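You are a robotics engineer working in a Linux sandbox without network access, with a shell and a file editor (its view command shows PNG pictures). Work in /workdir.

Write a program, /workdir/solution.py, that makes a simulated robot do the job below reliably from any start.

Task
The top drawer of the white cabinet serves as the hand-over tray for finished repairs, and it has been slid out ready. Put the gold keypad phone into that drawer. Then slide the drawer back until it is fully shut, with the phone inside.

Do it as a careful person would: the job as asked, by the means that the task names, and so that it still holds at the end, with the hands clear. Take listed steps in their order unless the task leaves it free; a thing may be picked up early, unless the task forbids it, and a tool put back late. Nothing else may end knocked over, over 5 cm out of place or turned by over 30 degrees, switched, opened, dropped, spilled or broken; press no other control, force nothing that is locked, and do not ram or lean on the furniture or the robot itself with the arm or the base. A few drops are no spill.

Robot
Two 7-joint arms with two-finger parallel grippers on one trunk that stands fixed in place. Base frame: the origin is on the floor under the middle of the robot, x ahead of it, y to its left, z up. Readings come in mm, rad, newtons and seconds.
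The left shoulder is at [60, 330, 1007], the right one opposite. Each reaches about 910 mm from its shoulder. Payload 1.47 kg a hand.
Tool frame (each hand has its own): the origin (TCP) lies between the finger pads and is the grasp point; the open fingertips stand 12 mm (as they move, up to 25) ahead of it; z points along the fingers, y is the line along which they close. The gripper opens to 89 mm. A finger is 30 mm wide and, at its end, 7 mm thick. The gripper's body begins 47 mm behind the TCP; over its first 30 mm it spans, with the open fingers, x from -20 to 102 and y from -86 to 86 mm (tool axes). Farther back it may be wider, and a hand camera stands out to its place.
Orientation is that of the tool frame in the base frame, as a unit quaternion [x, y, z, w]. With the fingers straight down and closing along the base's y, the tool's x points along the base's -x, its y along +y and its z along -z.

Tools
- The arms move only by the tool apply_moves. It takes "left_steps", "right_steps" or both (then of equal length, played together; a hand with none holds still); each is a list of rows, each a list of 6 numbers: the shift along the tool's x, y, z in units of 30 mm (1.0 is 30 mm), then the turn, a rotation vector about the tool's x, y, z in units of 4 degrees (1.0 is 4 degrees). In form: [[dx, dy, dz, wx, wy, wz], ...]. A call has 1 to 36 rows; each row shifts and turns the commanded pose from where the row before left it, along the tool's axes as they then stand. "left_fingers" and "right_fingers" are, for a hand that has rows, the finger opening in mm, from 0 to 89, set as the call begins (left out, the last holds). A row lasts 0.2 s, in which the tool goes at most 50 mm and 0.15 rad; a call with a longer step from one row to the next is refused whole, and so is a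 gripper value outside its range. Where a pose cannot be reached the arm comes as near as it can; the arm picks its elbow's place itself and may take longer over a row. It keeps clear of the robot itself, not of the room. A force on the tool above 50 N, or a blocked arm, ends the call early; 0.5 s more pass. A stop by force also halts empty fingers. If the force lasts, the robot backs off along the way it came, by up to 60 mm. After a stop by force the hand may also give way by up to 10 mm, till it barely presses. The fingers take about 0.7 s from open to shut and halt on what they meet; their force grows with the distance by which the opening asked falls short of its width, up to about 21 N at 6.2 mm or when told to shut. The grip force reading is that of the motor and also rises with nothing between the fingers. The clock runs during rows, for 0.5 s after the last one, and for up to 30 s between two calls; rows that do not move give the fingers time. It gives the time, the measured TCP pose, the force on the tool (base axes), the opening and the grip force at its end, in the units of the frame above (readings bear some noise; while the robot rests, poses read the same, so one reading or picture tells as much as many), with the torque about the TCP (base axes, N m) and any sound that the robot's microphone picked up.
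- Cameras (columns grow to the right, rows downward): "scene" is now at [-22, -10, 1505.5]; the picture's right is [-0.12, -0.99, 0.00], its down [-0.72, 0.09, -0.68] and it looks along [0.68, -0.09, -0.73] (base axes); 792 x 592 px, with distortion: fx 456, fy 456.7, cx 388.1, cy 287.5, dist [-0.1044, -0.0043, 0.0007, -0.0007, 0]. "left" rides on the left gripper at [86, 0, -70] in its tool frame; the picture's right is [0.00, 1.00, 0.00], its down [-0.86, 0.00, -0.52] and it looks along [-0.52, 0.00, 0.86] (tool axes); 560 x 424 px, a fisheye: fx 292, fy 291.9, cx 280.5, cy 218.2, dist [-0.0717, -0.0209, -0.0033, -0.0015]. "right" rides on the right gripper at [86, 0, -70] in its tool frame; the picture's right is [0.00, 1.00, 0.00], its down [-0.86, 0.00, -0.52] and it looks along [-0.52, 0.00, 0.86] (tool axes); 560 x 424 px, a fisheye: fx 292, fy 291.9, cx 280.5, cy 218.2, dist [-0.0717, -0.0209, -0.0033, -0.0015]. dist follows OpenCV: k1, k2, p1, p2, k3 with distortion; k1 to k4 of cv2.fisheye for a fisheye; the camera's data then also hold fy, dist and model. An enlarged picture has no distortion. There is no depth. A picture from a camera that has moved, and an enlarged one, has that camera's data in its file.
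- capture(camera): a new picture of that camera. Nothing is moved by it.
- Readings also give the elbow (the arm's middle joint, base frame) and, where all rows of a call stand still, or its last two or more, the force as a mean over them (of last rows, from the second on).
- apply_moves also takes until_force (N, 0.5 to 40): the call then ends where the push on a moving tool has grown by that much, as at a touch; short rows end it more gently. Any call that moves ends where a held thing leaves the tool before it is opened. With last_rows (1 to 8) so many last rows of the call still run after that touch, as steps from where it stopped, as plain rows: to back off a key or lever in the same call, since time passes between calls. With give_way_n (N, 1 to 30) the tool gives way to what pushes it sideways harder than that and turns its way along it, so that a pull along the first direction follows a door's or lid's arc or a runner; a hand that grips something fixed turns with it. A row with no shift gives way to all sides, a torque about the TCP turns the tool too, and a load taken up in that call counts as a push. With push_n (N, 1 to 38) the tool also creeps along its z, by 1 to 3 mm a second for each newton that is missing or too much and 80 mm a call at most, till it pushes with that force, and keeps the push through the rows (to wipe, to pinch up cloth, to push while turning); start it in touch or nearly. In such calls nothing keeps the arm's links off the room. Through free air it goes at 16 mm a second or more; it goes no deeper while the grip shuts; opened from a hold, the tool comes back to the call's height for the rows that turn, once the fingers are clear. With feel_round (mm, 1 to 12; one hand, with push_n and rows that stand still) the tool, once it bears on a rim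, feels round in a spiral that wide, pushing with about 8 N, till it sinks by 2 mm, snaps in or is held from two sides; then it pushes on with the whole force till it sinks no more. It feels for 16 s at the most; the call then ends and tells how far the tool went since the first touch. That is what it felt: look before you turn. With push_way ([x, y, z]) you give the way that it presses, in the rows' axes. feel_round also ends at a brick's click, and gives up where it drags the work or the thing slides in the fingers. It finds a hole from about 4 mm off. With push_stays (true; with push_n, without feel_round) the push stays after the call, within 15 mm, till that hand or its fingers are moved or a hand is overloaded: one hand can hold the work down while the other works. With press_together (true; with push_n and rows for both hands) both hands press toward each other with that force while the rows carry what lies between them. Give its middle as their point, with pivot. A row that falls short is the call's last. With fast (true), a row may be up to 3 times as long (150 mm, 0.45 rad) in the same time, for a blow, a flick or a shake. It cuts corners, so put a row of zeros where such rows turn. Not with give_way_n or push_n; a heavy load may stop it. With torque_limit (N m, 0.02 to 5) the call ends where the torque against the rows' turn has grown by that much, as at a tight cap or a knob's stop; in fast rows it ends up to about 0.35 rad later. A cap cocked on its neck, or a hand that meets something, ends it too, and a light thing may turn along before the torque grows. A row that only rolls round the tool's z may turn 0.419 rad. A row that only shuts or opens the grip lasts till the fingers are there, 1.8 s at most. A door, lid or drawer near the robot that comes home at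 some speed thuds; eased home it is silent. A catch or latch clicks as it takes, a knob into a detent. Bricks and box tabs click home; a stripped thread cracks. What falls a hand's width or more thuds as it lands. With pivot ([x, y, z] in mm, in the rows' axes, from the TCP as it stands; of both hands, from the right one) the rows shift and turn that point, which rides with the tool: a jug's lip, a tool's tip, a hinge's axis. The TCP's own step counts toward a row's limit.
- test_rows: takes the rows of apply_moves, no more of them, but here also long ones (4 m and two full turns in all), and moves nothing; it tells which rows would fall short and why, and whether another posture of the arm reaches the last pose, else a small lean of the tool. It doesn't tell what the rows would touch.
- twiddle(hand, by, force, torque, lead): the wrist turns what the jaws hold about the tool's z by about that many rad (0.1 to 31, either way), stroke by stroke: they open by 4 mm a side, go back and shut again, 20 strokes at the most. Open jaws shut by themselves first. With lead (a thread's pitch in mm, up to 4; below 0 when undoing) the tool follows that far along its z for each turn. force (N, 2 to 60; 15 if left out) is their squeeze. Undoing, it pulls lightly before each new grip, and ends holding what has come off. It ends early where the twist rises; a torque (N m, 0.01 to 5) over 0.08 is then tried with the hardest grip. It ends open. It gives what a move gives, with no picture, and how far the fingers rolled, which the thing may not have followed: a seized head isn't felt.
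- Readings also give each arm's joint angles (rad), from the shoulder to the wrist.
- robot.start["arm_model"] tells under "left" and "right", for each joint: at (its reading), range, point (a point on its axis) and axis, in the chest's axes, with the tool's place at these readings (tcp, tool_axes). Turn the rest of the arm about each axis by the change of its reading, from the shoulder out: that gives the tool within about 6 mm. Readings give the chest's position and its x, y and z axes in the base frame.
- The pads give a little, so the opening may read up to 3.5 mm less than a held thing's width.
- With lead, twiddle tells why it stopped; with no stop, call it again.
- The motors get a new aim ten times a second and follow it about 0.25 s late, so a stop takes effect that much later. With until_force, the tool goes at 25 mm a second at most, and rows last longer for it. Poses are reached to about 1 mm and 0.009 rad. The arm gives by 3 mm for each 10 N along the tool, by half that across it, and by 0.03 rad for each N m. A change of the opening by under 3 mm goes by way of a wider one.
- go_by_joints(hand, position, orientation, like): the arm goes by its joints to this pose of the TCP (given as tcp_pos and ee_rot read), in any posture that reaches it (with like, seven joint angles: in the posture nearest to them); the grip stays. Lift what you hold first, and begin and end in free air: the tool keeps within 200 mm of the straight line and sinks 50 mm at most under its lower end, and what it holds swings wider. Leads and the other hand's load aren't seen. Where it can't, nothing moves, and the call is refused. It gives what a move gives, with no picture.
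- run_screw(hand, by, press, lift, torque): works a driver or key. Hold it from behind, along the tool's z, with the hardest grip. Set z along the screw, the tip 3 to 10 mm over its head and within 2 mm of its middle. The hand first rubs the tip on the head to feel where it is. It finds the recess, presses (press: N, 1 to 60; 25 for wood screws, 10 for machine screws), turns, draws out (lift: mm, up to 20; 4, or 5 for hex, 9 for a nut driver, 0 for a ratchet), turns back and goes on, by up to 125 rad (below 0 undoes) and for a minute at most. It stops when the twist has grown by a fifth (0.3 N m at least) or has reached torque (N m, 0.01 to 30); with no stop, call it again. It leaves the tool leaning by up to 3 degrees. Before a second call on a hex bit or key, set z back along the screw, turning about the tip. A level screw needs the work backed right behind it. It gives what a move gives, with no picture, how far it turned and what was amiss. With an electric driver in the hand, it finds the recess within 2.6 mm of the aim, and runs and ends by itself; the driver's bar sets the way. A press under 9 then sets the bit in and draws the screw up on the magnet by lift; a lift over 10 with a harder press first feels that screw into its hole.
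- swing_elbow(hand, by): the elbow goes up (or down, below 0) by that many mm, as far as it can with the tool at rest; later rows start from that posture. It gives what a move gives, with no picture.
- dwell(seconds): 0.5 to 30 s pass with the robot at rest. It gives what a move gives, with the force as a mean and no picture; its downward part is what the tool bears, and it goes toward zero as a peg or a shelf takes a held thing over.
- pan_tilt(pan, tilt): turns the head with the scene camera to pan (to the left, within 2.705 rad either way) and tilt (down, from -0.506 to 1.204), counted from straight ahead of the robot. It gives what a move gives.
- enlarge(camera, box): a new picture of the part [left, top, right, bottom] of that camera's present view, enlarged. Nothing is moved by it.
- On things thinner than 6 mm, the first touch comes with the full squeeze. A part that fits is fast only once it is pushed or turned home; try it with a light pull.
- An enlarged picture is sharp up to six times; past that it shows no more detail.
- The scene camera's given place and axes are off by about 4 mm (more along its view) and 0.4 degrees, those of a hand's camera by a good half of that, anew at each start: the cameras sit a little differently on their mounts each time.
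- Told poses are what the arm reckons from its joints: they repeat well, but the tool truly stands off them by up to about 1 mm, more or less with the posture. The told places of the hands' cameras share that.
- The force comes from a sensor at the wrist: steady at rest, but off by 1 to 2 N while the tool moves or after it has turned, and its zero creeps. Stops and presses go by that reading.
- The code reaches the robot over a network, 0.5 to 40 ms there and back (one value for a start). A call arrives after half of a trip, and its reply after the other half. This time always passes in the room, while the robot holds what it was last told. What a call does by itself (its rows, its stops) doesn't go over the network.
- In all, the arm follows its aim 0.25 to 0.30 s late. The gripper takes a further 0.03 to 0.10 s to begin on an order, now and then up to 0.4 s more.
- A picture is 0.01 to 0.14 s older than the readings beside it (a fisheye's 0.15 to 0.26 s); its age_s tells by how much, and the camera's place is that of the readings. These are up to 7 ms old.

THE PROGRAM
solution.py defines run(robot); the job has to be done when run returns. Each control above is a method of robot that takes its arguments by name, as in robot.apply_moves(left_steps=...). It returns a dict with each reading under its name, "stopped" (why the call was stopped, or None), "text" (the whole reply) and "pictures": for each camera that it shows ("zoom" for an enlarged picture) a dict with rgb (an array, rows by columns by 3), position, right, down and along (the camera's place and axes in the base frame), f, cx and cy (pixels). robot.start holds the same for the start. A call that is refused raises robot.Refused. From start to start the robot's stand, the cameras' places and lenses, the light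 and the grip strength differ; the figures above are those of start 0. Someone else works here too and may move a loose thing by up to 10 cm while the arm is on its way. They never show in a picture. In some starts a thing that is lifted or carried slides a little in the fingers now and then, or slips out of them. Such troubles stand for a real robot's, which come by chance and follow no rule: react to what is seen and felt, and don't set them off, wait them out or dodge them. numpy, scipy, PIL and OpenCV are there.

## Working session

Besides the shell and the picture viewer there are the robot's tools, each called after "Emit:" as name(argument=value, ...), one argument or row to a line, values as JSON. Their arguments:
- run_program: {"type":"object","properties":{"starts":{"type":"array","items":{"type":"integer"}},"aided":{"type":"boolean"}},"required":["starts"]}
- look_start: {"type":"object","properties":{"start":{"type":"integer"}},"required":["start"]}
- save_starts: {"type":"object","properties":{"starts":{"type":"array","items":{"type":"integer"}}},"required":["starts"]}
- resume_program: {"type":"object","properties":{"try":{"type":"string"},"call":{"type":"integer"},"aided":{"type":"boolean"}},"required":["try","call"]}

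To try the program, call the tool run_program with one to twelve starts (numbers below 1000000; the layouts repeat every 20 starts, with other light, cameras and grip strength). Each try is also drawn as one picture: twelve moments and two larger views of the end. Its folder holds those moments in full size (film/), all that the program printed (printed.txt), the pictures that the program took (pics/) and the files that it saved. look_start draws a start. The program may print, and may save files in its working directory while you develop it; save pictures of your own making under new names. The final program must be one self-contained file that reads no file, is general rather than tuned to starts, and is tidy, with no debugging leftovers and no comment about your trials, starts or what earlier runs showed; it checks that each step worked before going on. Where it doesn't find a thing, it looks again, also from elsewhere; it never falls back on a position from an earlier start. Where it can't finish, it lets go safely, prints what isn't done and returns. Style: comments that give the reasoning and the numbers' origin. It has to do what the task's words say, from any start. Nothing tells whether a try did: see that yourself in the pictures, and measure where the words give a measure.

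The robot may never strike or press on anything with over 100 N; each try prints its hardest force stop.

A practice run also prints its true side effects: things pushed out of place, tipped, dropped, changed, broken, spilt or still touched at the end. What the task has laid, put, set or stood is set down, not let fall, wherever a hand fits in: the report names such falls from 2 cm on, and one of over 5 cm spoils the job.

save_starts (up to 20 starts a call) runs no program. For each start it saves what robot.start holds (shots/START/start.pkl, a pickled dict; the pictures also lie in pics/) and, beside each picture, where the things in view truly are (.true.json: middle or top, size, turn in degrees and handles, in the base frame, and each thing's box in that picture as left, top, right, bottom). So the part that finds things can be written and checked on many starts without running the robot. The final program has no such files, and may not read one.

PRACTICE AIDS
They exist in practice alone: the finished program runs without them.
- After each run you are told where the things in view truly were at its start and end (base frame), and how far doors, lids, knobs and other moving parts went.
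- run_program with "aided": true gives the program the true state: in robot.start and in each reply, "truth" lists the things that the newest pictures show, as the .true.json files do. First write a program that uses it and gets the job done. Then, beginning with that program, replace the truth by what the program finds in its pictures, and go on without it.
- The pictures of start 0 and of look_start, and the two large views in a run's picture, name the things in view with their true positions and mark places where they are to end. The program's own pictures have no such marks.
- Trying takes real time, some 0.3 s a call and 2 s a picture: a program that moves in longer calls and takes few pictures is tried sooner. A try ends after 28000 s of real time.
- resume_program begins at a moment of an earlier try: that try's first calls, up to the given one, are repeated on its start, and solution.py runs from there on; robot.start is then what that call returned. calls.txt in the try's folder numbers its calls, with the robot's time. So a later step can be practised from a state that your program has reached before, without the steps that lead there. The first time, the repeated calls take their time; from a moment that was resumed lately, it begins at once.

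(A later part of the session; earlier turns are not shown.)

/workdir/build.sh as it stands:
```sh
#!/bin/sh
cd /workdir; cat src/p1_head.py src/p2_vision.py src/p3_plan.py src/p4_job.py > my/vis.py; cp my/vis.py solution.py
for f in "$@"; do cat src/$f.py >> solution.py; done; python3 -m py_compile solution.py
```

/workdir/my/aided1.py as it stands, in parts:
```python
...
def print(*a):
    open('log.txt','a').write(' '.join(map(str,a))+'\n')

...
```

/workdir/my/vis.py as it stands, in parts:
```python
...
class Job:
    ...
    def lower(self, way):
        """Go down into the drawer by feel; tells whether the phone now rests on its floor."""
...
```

```bash
cd /workdir && cat src/p4_job.py | sed -n '331,$p'
```

```text
        """Feel down to the surface and shut the fingers; gives how far over aim they touched."""
        arm = self.arm
        # The camera tells heights to about 4 mm; allow four times that.
        if not arm.move([raised(aim, -16)], step=3.0, until_force=TOUCH_FORCE):
            raise Trouble("the fingers found no surface beside the phone")
        early = arm.pose[0][2] - aim[0][2]
        if early > 16:
            raise Trouble("a finger came down on something")

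        # The tips move ahead as they shut; rise by just that much.
        advance = tip_corner(PHONE_WIDTH, grip.tilt)[1] - tip_corner(grip.opening, grip.tilt)[1]
        arm.move([raised(aim, early + advance)])
        self.picked_at = arm.pose
        arm.set_fingers(0)
        if not arm.holds_by_sides():
            arm.set_fingers(grip.opening)
            raise Trouble("the fingers did not shut on the phone's sides")
        return early

    def draw_into_the_open(self, grip, phone, space):
        """Slide an awkwardly placed phone to where it can be gripped at its middle."""
        arm, cabinet = self.arm, self.cabinet
        straight = Grip(0, grip.tilt, grip.back, grip.opening)
        goal = Phone(open_place(phone, space, cabinet), cabinet.yaw - 10 * arm.side, cabinet.top)
        end = straight.pose(goal, PHONE_WIDTH)
        start = raised(arm.pose, 3)
        over = raised(end, start[0][2] - end[0][2])
        arm.move([start] + way_over_worktop(straight, start, over, space, cabinet), step=12.0)
        self.picked_at = end

    def carry_into_drawer(self, grip, space):
        arm, cabinet = self.arm, self.cabinet
        near_v = cabinet.local(arm.pose[0])[1]
        way = way_into_drawer(grip, arm.side, near_v, cabinet, self.floor_space)
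        lifted = raised(arm.pose, CARRY_LIFT)
        across = way_over_worktop(grip, lifted, way[0], space, cabinet)
        arm.move([lifted], step=8.0)
        self.check_hold()
        arm.move(across, step=20.0)
        # If something stops the hand too high, look at the floor anew and shift a little.
        for nudge in (5.0, -5.0, None):
            if self.lower(way):
                arm.set_fingers(RELEASE_GAP)
                return
            self.leave_drawer()
            if nudge is not None:
                self.floor_space = drawer_space(self.floor_pictures(grip), cabinet)
                way = [(tcp + cabinet.place(nudge, 0, 0), axes) for tcp, axes
                       in way_into_drawer(grip, arm.side, near_v, cabinet, self.floor_space)]
                arm.move([raised(way[0], 60), way[0]], step=20.0)
        raise Trouble("the way down into the drawer is blocked")

    def check_hold(self):
        if not self.arm.holds_by_sides():
            raise Slipped()

    def lower(self, way):
        """Go down into the drawer by feel; tells whether the phone now rests on its floor."""
        arm = self.arm
        self.check_hold()
        self.way_in = way
        beyond = raised(way[-1], -12)
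        touched = arm.move(way[1:-1], until_force=TOUCH_FORCE + 1)
        touched = touched or arm.move([beyond], step=3.0, until_force=TOUCH_FORCE)
        if touched and 3 < arm.pose[0][2] - way[-1][0][2] < 30:
            # A phone that has tipped in the fingers lands on one end; this push lays it flat.
            touched = arm.move([beyond], step=2.0, until_force=8.0)
        self.check_hold()
        return touched and arm.pose[0][2] - way[-1][0][2] < 14

    def floor_pictures(self, grip):
        """Two views of the drawer's floor, so that the held phone hides no part in both."""
        cabinet, pictures = self.cabinet, []
        self.arm.move([raised(self.arm.pose, 60)], step=20.0)
        for shift in (-90, 90):
            view = self.views_of_drawer(cabinet.middle + shift)[1]
            self.arm.move([(view[0] + cabinet.place(70, 0, 0), view[1])], step=20.0)
            pictures.append(self.arm.look(held=[grip.phone_corners(play=6.0)]))
        return pictures

    def leave_drawer(self):
        """Go back up the way the hand came in."""
        height = self.arm.pose[0][2]
        way_out = [pose for pose in reversed(self.way_in) if pose[0][2] > height + 3]
        if way_out:
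            self.arm.move(way_out, step=12.0)
        self.way_in = []

    def withdraw(self):
        """Get the hand clear and empty; a phone that it still holds goes back on the worktop."""
        arm = self.arm
        try:
            self.leave_drawer()
            if arm.holds():
                height = max(arm.pose[0][2] - self.picked_at[0][2], 3)
                arm.move([raised(self.picked_at, height)], step=20.0)
            if arm.holds():
                arm.move([raised(self.picked_at, -8)], step=3.0, until_force=TOUCH_FORCE)
                arm.set_fingers(RELEASE_GAP + 5)
        except Slipped:
            self.leave_drawer()
        tcp, axes = arm.pose
        rise = self.cabinet.top + NEIGHBOUR_HEIGHT + 50 - tcp[2]
        if rise > 0:
            clear = raised(arm.pose, rise)
            if not within_reach(arm.shoulder, clear):
                clear[0][:2] -= 60 * axes[:2, 2]
            arm.move([raised(arm.pose, min(rise, 20)), clear], step=25.0)

    # ---- the drawer

    def shut_drawer(self):
        """Push the panel, right above its handle, with the shut fingers."""
        arm, cabinet, tilt = self.arm, self.cabinet, 70.0
        lead = tip_ahead(0) * sind(tilt) + 15 * cosd(tilt)
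        home = cabinet.edge + OVERHANG - lead
        # Less than 350 mm beside the shoulder, the arm has to fold tightly to get this near.
        v = np.clip(cabinet.local(arm.shoulder)[1] - 350 * arm.side,
                    cabinet.middle - 80, cabinet.middle + 80)
        # 28 mm under the rim the fingers miss both the worktop and the handle.
        ready = (cabinet.place(cabinet.face - lead - 25, v, cabinet.rim - 28),
                 attitude(cabinet.yaw, tilt))
        arm.swing_to(raised(ready, 190), PUSHING_POSTURE)
        if not arm.can_follow([ready, cabinet.slid(ready, home + 10)]):
            raise FellShort("the drawer's front is out of reach")
        arm.move([raised(ready, 65)], step=25.0, fingers=0)
        if arm.move([ready], until_force=TOUCH_FORCE + 2):
            raise Trouble("the hand met something in front of the drawer")
        try:
            self.push_home(ready, home)
        finally:
            clear = max(self.depth() - 120, cabinet.local(ready[0])[0])
            arm.move([cabinet.slid(ready, clear)], step=25.0)

    def depth(self):
        return self.cabinet.local(self.arm.pose[0])[0]

    def push_home(self, ready, home):
        """Ease the drawer to its stop, where the TCP should come to a depth of about home."""
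        def push(depth, step, force=None):
            return self.arm.move([self.cabinet.slid(ready, depth)], step=step, until_force=force)

        # The runners take about 4 N.  The last 15 mm go slowly, so that it comes home softly.
        push(home - 15, 5.0, 15.0)
        for force in (10.0, 15.0, 20.0, 25.0):
            before = self.depth()
            # Shut: it is in under the worktop, and a harder push gets it no farther.
            if push(home + 20, 2.0, force) and home - 8 < self.depth() < before + 1.5:
                break
        else:
            raise Trouble("the drawer does not go fully home")

        # Let go and feel for it again, to know that it has stayed there.
        end = self.depth()
        push(end - 15, 5.0)
        push(end + 5, 2.0, TOUCH_FORCE)
        if self.depth() < end - 3:
            raise Trouble("the drawer does not stay shut")


def run(robot):
    job = Job(robot)
    try:
        job.run()
        print("The phone lies in the top drawer, and the drawer is shut.")
        if not job.set_down:
            print("Not done: the phone was not set down; it fell into the drawer.")
    except (Trouble, robot.Refused) as trouble:
        undone = "" if job.phone_inside else "the phone is not in the drawer, and "
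        print(f"Not done: {undone}the drawer is not shut ({trouble}).")
        try:
            if job.cabinet:
                job.withdraw()
        except (Trouble, robot.Refused) as stuck:
            print(f"The hand could not be taken clear ({stuck}).")
```

View /workdir/runs/020_start47/film.png

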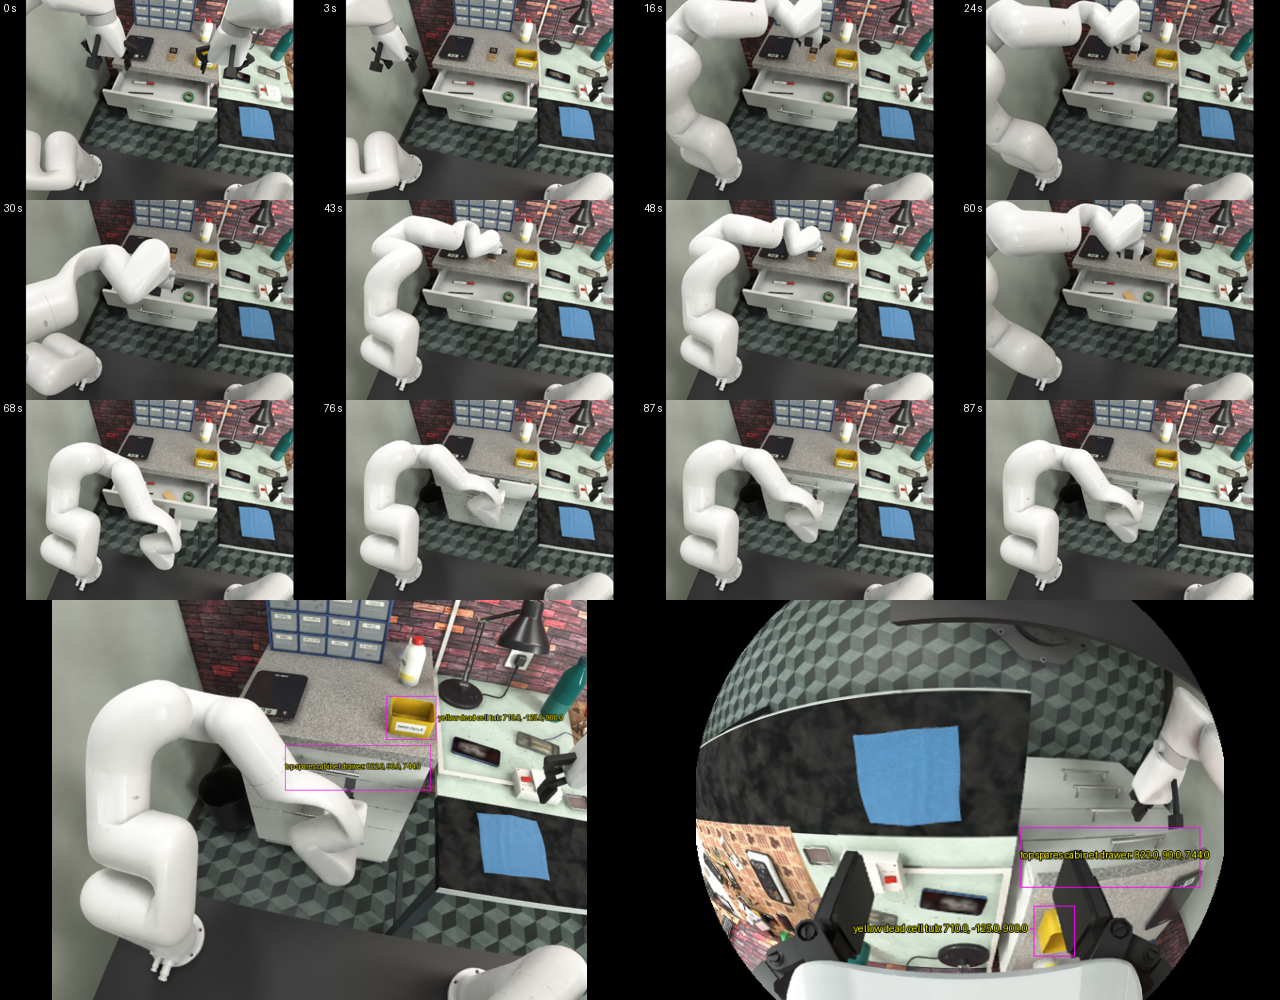

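```bash
cd /workdir && cp solution.py my/solution_020.py; cat runs/020_start47/calls.txt | cut -c1-260; ls runs/020_start47 runs/020_start47/film runs/020_start47/pics
```

```text
1 2.0 s apply_moves
2 3.3 s apply_moves
3 3.3 s capture
4 3.7 s enlarge
5 3.8 s test_rows
6 10.0 s apply_moves
7 13.3 s apply_moves
8 14.3 s dwell
9 14.3 s capture
10 16.2 s apply_moves
11 17.2 s dwell
12 17.2 s capture
13 20.1 s apply_moves
14 21.1 s dwell
15 21.1 s capture
16 24.0 s apply_moves
17 25.1 s dwell
18 25.1 s capture
19 26.7 s apply_moves
20 27.8 s dwell
21 27.8 s capture
22 28.7 s apply_moves
23 29.7 s dwell
24 29.7 s capture
25 30.2 s test_rows
26 33.1 s apply_moves
27 34.1 s dwell
28 34.1 s capture
29 34.5 s test_rows
30 35.8 s apply_moves
31 36.8 s dwell
32 36.9 s capture
33 39.4 s apply_moves
34 40.5 s dwell
35 40.5 s capture
36 43.0 s apply_moves
37 43.7 s apply_moves
38 45.9 s apply_moves
39 48.2 s apply_moves
40 51.4 s apply_moves
41 52.7 s apply_moves
42 54.8 s apply_moves
43 57.9 s go_by_joints
44 57.9 s test_rows
45 59.0 s apply_moves
46 60.0 s dwell
47 60.0 s capture
48 63.1 s go_by_joints
49 63.1 s test_rows
50 64.7 s apply_moves
51 67.8 s apply_moves
52 75.5 s apply_moves
53 77.4 s apply_moves
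54 80.2 s apply_moves
55 81.8 s apply_moves
56 83.2 s apply_moves
57 85.6 s apply_moves
58 87.2 s apply_moves
runs/020_start47:
calls.txt
film
film.png
pics
printed.txt
solution.py

runs/020_start47/film:
00_0s.png
01_3s.png
02_16s.png
03_24s.png
04_30s.png
05_43s.png
06_48s.png
07_60s.png
08_68s.png
09_76s.png
10_87s.png
11_87s.png

runs/020_start47/pics:
000_left.json
000_left.png
000_right.json
000_right.png
000_scene.json
000_scene.png
003_scene.json
003_scene.png
004_zoom.json
004_zoom.png
010_left.json
010_left.png
014_left.json
014_left.png
017_left.json
017_left.png
021_left.json
021_left.png
024_left.json
024_left.png
028_left.json
028_left.png
032_left.json
032_left.png
037_left.json
037_left.png
040_left.json
040_left.png
056_left.json
056_left.png
```

```bash
cd /workdir && cat src/p3_plan.py
```

```text
# ---------------------------------------------------------------- planning

def wrapped(angle):
    return (angle + 180.0) % 360.0 - 180.0


def within_reach(shoulder, pose):
    """Whether the wrist joint comes within the arm's 649 mm, with some bend to spare.

    By the arm's model it lies 247 mm behind the TCP and 76 mm off the tool's axis.
    """
    tcp, axes = pose
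    reach = tcp - 247.0 * axes[:, 2] - shoulder
    along = reach @ axes[:, 2]
    return np.hypot(along, np.sqrt(reach @ reach - along ** 2) - 76.0) < 638.0


def raised(pose, height):
    return pose[0] + height * UP, pose[1]


def between(start, end, share):
    turn = Rotation.from_matrix(start[1].T @ end[1]).as_rotvec()
    return (start[0] + share * (end[0] - start[0]),
            start[1] @ Rotation.from_rotvec(share * turn).as_matrix())


def camera_pose(position, yaw, tilt):
    """The pose that puts the hand's camera there; at a tilt of 31 it looks straight down."""
    axes = attitude(yaw, tilt)
    return position - axes @ CAMERA_IN_TOOL, axes


@dataclass
class Grip:
    """A way to hold the phone by its long sides."""
    turn: float       # the hand's yaw, counted from the phone's
    tilt: float
    back: float       # from the phone's middle toward its near end
    opening: float

    @property
    def carries(self):
        """Near enough to the middle to hold the phone level, and steep enough for the drawer."""
        return self.back <= 15 and self.tilt <= 50 and self.turn % 180 == 0

    def pose(self, phone, gap):
        """With the fingertips' low corners right on the surface beside the phone."""
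        ahead, under = tip_corner(PHONE_WIDTH, self.tilt)[0], tip_corner(gap, self.tilt)[1]
        lengthwise = level_axes(phone.yaw + 180 * round(self.turn / 180))[0]
        xy = phone.xy - self.back * lengthwise - ahead * level_axes(phone.yaw + self.turn)[0]
        return at_height(xy, phone.base + under), attitude(phone.yaw + self.turn, self.tilt)

    def phone_corners(self, play=0.0):
        """The held phone in the tool frame, made thicker by play above and below."""
        ahead, under = tip_corner(PHONE_WIDTH, self.tilt)
        corners = box((-PHONE_LENGTH / 2, PHONE_LENGTH / 2), (-PHONE_WIDTH / 2, PHONE_WIDTH / 2),
                      (-play, PHONE_THICK + play))
        return (corners + (ahead + self.back, 0, -under)) @ attitude(0, self.tilt)


def room_on_worktop(points, pose, space, top):
    """How far these points of the tool stay from the things that stand on the worktop."""
    placed = points @ pose[1].T + pose[0]
    return space.clearance(placed[placed[:, 2] < top + NEIGHBOUR_HEIGHT, :2], 1000.0)


def possible_grips(phone, shoulder, space):
    """The grips in reach, best first; those that keep clear of the phone's neighbours lead.

    A steep grip at the middle is best.  More tilt, a grip at the near end and a
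    hand set askew each give more reach, or keep the knuckles off a neighbour.
    """
    outward = np.degrees(np.arctan2(*(phone.xy - shoulder[:2])[::-1]))
    facing = 0 if abs(wrapped(phone.yaw - outward)) < 90 else 180
    askew = facing + 15 * np.sign(wrapped(outward - phone.yaw - facing))
    shapes = [(40, 0), (32, 0), (45, 0), (50, 0), (45, 12), (50, 12),
              (40, 44), (50, 44), (58, 44)]
    grips = [Grip(facing, tilt, back, opening) for tilt, back in shapes for opening in (68, 59)]
    grips += [Grip(askew, tilt, back, 74) for tilt, back in shapes]

    def crowding(grip):
        pose = grip.pose(phone, grip.opening)
        return -min(round(room_on_worktop(hand_outline(grip.opening), pose, space, phone.base)), 4)

    in_reach = [grip for grip in grips if within_reach(shoulder, grip.pose(phone, grip.opening))]
    return sorted(in_reach, key=crowding)


def way_to_phone(grip, phone, shoulder):
    """Poses over all its neighbours, just over the phone, and down beside it."""
    pose = grip.pose(phone, grip.opening)
    above = raised(pose, NEIGHBOUR_HEIGHT + 10)
    for _ in range(10):
        if not within_reach(shoulder, above):
            above[0][:2] -= 8 * above[1][:2, 2]
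    return [above, raised(pose, PHONE_THICK + 12), pose]


def room_in_opening(section, cabinet):
    """Least distance of (u, z) points from the panel, the wall behind it and the worktop."""
    inner = cabinet.face + PANEL_THICK
    blocks = [(cabinet.face, inner, 0.0, cabinet.rim),
              (inner, inner + WALL_THICK, 0.0, cabinet.rim - WALL_DROP),
              (cabinet.edge, np.inf, cabinet.top - WORKTOP_THICK, cabinet.top)]
    u, z, room = section[..., 0], section[..., 1], np.inf
    for u0, u1, z0, z1 in blocks:
        du, dz = np.maximum(u0 - u, u - u1), np.maximum(z0 - z, z - z1)
        distance = np.where((du > 0) & (dz > 0), np.hypot(du, dz), np.maximum(du, dz))
        room = np.minimum(room, distance.min(axis=-1))
    return room


def passage(points, axes, lowest, cabinet):
    """The TCP's (u, z) from its lowest height up to carrying height, and the least room there."""
    turned = points @ axes.T
    section = np.unique(np.round([cabinet.local(turned)[:, 0], turned[:, 2]]).T, axis=0)
    us = np.arange(cabinet.face + 30, cabinet.edge + 60, 2.0)
    # The lowest 20 mm are plumb, so that the open fingers leave the phone where it is.
    heights = lowest + np.append(0, np.linspace(20, cabinet.top + CARRY_LIFT - cabinet.floor, 11))
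    rooms = [room_in_opening(section + at_height(us[:, None], z)[:, None], cabinet)
             for z in heights]

    # The cheapest way from level to level: tight places cost much, swerving a little.
    swerve = ((us[:, None] - us) / 60) ** 2 + 1e9 * (np.abs(us[:, None] - us) > 16)
    cost = np.exp(3 - rooms[0] / 3) + np.exp(3 - rooms[1] / 3)
    sources = []
    for room in rooms[2:]:
        sources.append((cost + swerve).argmin(axis=1))
        cost = (cost + swerve).min(axis=1) + np.exp(3 - room / 3)
    cells = [cost.argmin()]
    for source in reversed(sources):
        cells.insert(0, source[cells[0]])
    cells.insert(0, cells[0])
    return list(zip(us[cells], heights)), min(room[cell] for room, cell in zip(rooms, cells))


def room_on_floor(points, pose, space, cabinet):
    """How far these points of the tool stay from the drawer's sides and from what lies in it."""
    placed = points @ pose[1].T + pose[0]
    sunk = cabinet.local(placed[placed[:, 2] < cabinet.rim + 10])[:, 1]
    # Nothing that lies in the drawer is taller than its 20 mm roll of tape.
    return min(sunk.min() - cabinet.right - SIDE_INSET, cabinet.left - SIDE_INSET - sunk.max(),
               space.clearance(placed[placed[:, 2] < cabinet.floor + 25, :2], 1000.0))


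def way_into_drawer(grip, side, near_v, cabinet, space):
    """Poses from above the opening down to a free place on the drawer's floor.

    The hand is about as long, with its camera, and as wide, with its knuckles, as
    the opening is deep.  It fits on the diagonal, leaning toward its own shoulder.
    """
    points = np.vstack([hand_outline(RELEASE_GAP), wireframe(grip.phone_corners(play=6.0))])
    lowest = cabinet.floor + tip_corner(PHONE_WIDTH, grip.tilt)[1]
    attitudes = [attitude(cabinet.yaw - side * yaw, grip.tilt) for yaw in range(44, 61, 4)]
    (path, room), axes = max(((passage(points, axes, lowest, cabinet), axes) for axes in attitudes),
                             key=lambda option: option[0][1])
    if room < 2:
        raise Trouble("the hand does not fit through the drawer's opening")

    def merit(v):
        landed = cabinet.place(path[0][0], v, path[0][1]), axes
        return min(room_on_floor(points, landed, space, cabinet), 30.0) - 0.02 * abs(v - near_v)

    v = max(np.arange(cabinet.right, cabinet.left, 4.0), key=merit)
    return [(cabinet.place(u, v, z), axes) for u, z in reversed(path)]


def way_over_worktop(grip, start, end, space, cabinet):
    """The direct way if it is clear; else the phone is first drawn straight out, unturned."""
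    points = np.vstack([hand_outline(PHONE_WIDTH), wireframe(grip.phone_corners())])
    outward = at_height(-level_axes(cabinet.yaw)[0], 0.0)
    run = max((end[0] - start[0]) @ outward, 0.0)

    def room(way):
        return min(room_on_worktop(points, between(a, b, share), space, cabinet.top)
                   for a, b in zip([start] + way, way) for share in np.linspace(0.1, 1, 10))

    detours = [[(start[0] + share * run * outward, start[1]), end] for share in (0.4, 0.7, 1)]
    return max([[end]] + detours, key=lambda way: min(room(way), 6.0))


def open_place(phone, space, cabinet):
    """A place for the phone near the worktop's front, with room for the knuckles all round."""
    v = cabinet.local(phone.xy)[1]
    places = [cabinet.place(cabinet.edge + 90, v + shift, 0.0)[:2] for shift in range(-110, 111, 5)]
    return max(places, key=lambda xy: min(space.clearance(xy, 0.0), 120.0)
               - 0.1 * abs(cabinet.local(xy)[1] - cabinet.middle))
```

```bash
cd /workdir && cat > solution.py <<'EOF'
def run(robot):
    s = robot.start
    for k in ("t", "stopped", "left_tcp_pos", "left_wrist_force", "left_wrist_torque", "left_finger_gap", "left_gripper_force"):
        print(k, s.get(k))
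    print([l for l in s["text"].splitlines() if "sound" in l.lower() or "heard" in l.lower() or "thud" in l.lower()])
EOF
```

```text
(no output)
```

Emit:
resume_program(
  try="020_start47",
  call=39,
)

```text
start 47: the program ran to its end; ended at 48 s after 0 calls; force stops 0; side effects: keypad phone is still touched; picture: runs/021_start47/film.png
truly, at the start (base frame, mm): gold keypad phone middle [738.0, 60.0, 876.0], turned -90.0 degrees; top spares cabinet drawer inside top [686.0, 90.0, 728.0], turned -90.0 degrees; top spares cabinet drawer middle [622.0, 90.0, 744.0], slid to 200.0 (shut 0.0, open 445.0); yellow dead cell tub middle [710.0, -125.0, 900.0], turned -90.0 degrees; parcel scale tare button middle [664.0, 225.0, 889.0], slid to -0.0 (shut 0.0, open 2.0); insulating tape middle [550.0, -70.0, 738.0], turned -90.0 degrees
truly, at the end (base frame, mm): gold keypad phone middle [738.0, 61.0, 891.0], turned -90.0 degrees; top spares cabinet drawer inside top [686.0, 90.0, 728.0], turned -90.0 degrees; top spares cabinet drawer middle [622.0, 90.0, 744.0], slid to 200.0 (shut 0.0, open 445.0); phone end key middle [729.0, 47.0, 897.0], slid to -0.0 (shut 0.0, open 1.0); parcel scale tare button middle [664.0, 225.0, 889.0], slid to -0.0 (shut 0.0, open 2.0); yellow dead cell tub middle [710.0, -125.0, 900.0], turned -90.0 degrees; parcel scale middle [750.0, 280.0, 879.0], turned -90.0 degrees; marker pen middle [600.0, 210.0, 737.0], turned -85.0 degrees; alcohol refill bottle middle [930.0, -120.0, 945.0], turned -90.0 degrees; red refill cap middle [930.0, -120.0, 1015.0], turned -90.0 degrees; insulating tape middle [550.0, -70.0, 738.0], turned -90.0 degrees; nylon pry stick middle [526.0, 210.0, 731.0], turned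 -82.0 degrees; second spares cabinet drawer middle [822.0, 90.0, 609.0], slid to 0.0 (shut 0.0, open 445.0); bottom right small parts cabinet drawer middle [1083.0, 24.0, 899.0], slid to 0.0 (shut 0.0, open 125.0); bottom third small parts cabinet drawer middle [1083.0, 121.0, 899.0], slid to 0.0 (shut 0.0, open 125.0); third right small parts cabinet drawer middle [1083.0, 24.0, 972.0], slid to 0.0 (shut 0.0, open 125.0)
truly, parts that move: top spares cabinet drawer slides from 0 (shut) to 445 (open) mm: 200 at the start, 200 to 200 on the way, 200 at the end; parcel scale tare button slides from 0 (shut) to 2 (open) mm: -0 at the start, -0 to -0 on the way, -0 at the end; phone call key slides from 0 (shut) to 1 (open) mm: -0 at the start, -0 to -0 on the way, -0 at the end; phone ok key slides from 0 (shut) to 1 (open) mm: -0 at the start, -0 to -0 on the way, -0 at the end; phone end key slides from 0 (shut) to 1 (open) mm: -0 at the start, -0 to -0 on the way, -0 at the end; second third small parts cabinet drawer slides from 0 (shut) to 125 (open) mm: 0 at the start, 0 to 0 on the way, 0 at the end; third right small parts cabinet drawer slides from 0 (shut) to 125 (open) mm: 0 at the start, 0 to 0 on the way, 0 at the end; third third small parts cabinet drawer slides from 0 (shut) to 125 (open) mm: 0 at the start, 0 to 0 on the way, 0 at the end
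t 48.2
stopped None
left_tcp_pos [735.2, 61.5, 912.0]
left_wrist_force [0.0, 0.3, -0.5]
left_wrist_torque [-0.04, 0.02, -0.02]
left_finger_gap 47.9
left_gripper_force 22.1
[]
```

Emit:
resume_program(
  try="020_start47",
  call=40,
)

```text
start 47: the program ran to its end; ended at 51 s after 0 calls; force stops 0; side effects: keypad phone was dropped, not set down; gold keypad phone was let fall 14 cm into its place; picture: runs/022_start47/film.png
truly, at the start (base frame, mm): gold keypad phone middle [738.0, 60.0, 876.0], turned -90.0 degrees; top spares cabinet drawer inside top [686.0, 90.0, 728.0], turned -90.0 degrees; top spares cabinet drawer middle [622.0, 90.0, 744.0], slid to 200.0 (shut 0.0, open 445.0); yellow dead cell tub middle [710.0, -125.0, 900.0], turned -90.0 degrees; parcel scale tare button middle [664.0, 225.0, 889.0], slid to -0.0 (shut 0.0, open 2.0); insulating tape middle [550.0, -70.0, 738.0], turned -90.0 degrees
truly, at the end (base frame, mm): gold keypad phone middle [520.0, 34.0, 735.0], turned -60.0 degrees; top spares cabinet drawer inside top [686.0, 90.0, 728.0], turned -90.0 degrees; top spares cabinet drawer middle [622.0, 90.0, 744.0], slid to 200.0 (shut 0.0, open 445.0); phone call key middle [520.0, 51.0, 729.0], slid to -0.0 (shut 0.0, open 1.0); phone one key middle [531.0, 58.0, 729.0], slid to -0.0 (shut 0.0, open 1.0); phone ok key middle [528.0, 39.0, 729.0], slid to -0.0 (shut 0.0, open 1.0); phone two key middle [538.0, 45.0, 729.0], slid to -0.0 (shut 0.0, open 1.0); phone four key middle [539.0, 62.0, 729.0], slid to -0.0 (shut 0.0, open 1.0); phone five key middle [546.0, 50.0, 729.0], slid to -0.0 (shut 0.0, open 1.0); phone end key middle [535.0, 26.0, 729.0], slid to -0.0 (shut 0.0, open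 1.0); phone seven key middle [547.0, 67.0, 729.0], slid to -0.0 (shut 0.0, open 1.0); phone three key middle [546.0, 32.0, 729.0], slid to -0.0 (shut 0.0, open 1.0); phone eight key middle [554.0, 54.0, 729.0], slid to -0.0 (shut 0.0, open 1.0); phone six key middle [554.0, 37.0, 729.0], slid to -0.0 (shut 0.0, open 1.0); phone star key middle [555.0, 71.0, 729.0], slid to -0.0 (shut 0.0, open 1.0); phone nine key middle [562.0, 41.0, 729.0], slid to -0.0 (shut 0.0, open 1.0)
truly, parts that move: top spares cabinet drawer slides from 0 (shut) to 445 (open) mm: 200 at the start, 200 to 200 on the way, 200 at the end; parcel scale tare button slides from 0 (shut) to 2 (open) mm: -0 at the start, -0 to -0 on the way, -0 at the end; phone ok key slides from 0 (shut) to 1 (open) mm: -0 at the start, -0 to -0 on the way, -0 at the end; phone call key slides from 0 (shut) to 1 (open) mm: -0 at the start, -0 to -0 on the way, -0 at the end; phone end key slides from 0 (shut) to 1 (open) mm: -0 at the start, -0 to -0 on the way, -0 at the end; phone two key slides from 0 (shut) to 1 (open) mm: -0 at the start, -0 to -0 on the way, -0 at the end; phone one key slides from 0 (shut) to 1 (open) mm: -0 at the start, -0 to -0 on the way, -0 at the end; phone three key slides from 0 (shut) to 1 (open) mm: -0 at the start, -0 to -0 on the way, -0 at the end
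t 51.4
stopped stopped in row 12 (left hand): the held thing left the tool; the commanded pose is now the measured one
left_tcp_pos [517.1, 50.8, 914.6]
left_wrist_force [-0.4, 0.9, 0.1]
left_wrist_torque [-0.09, -0.05, -0.01]
left_finger_gap 0.0
left_gripper_force 17.2
[]
```

```bash
cd /workdir && ./build.sh && cmp solution.py my/solution_020.py && echo restored
```

```text
restored
```

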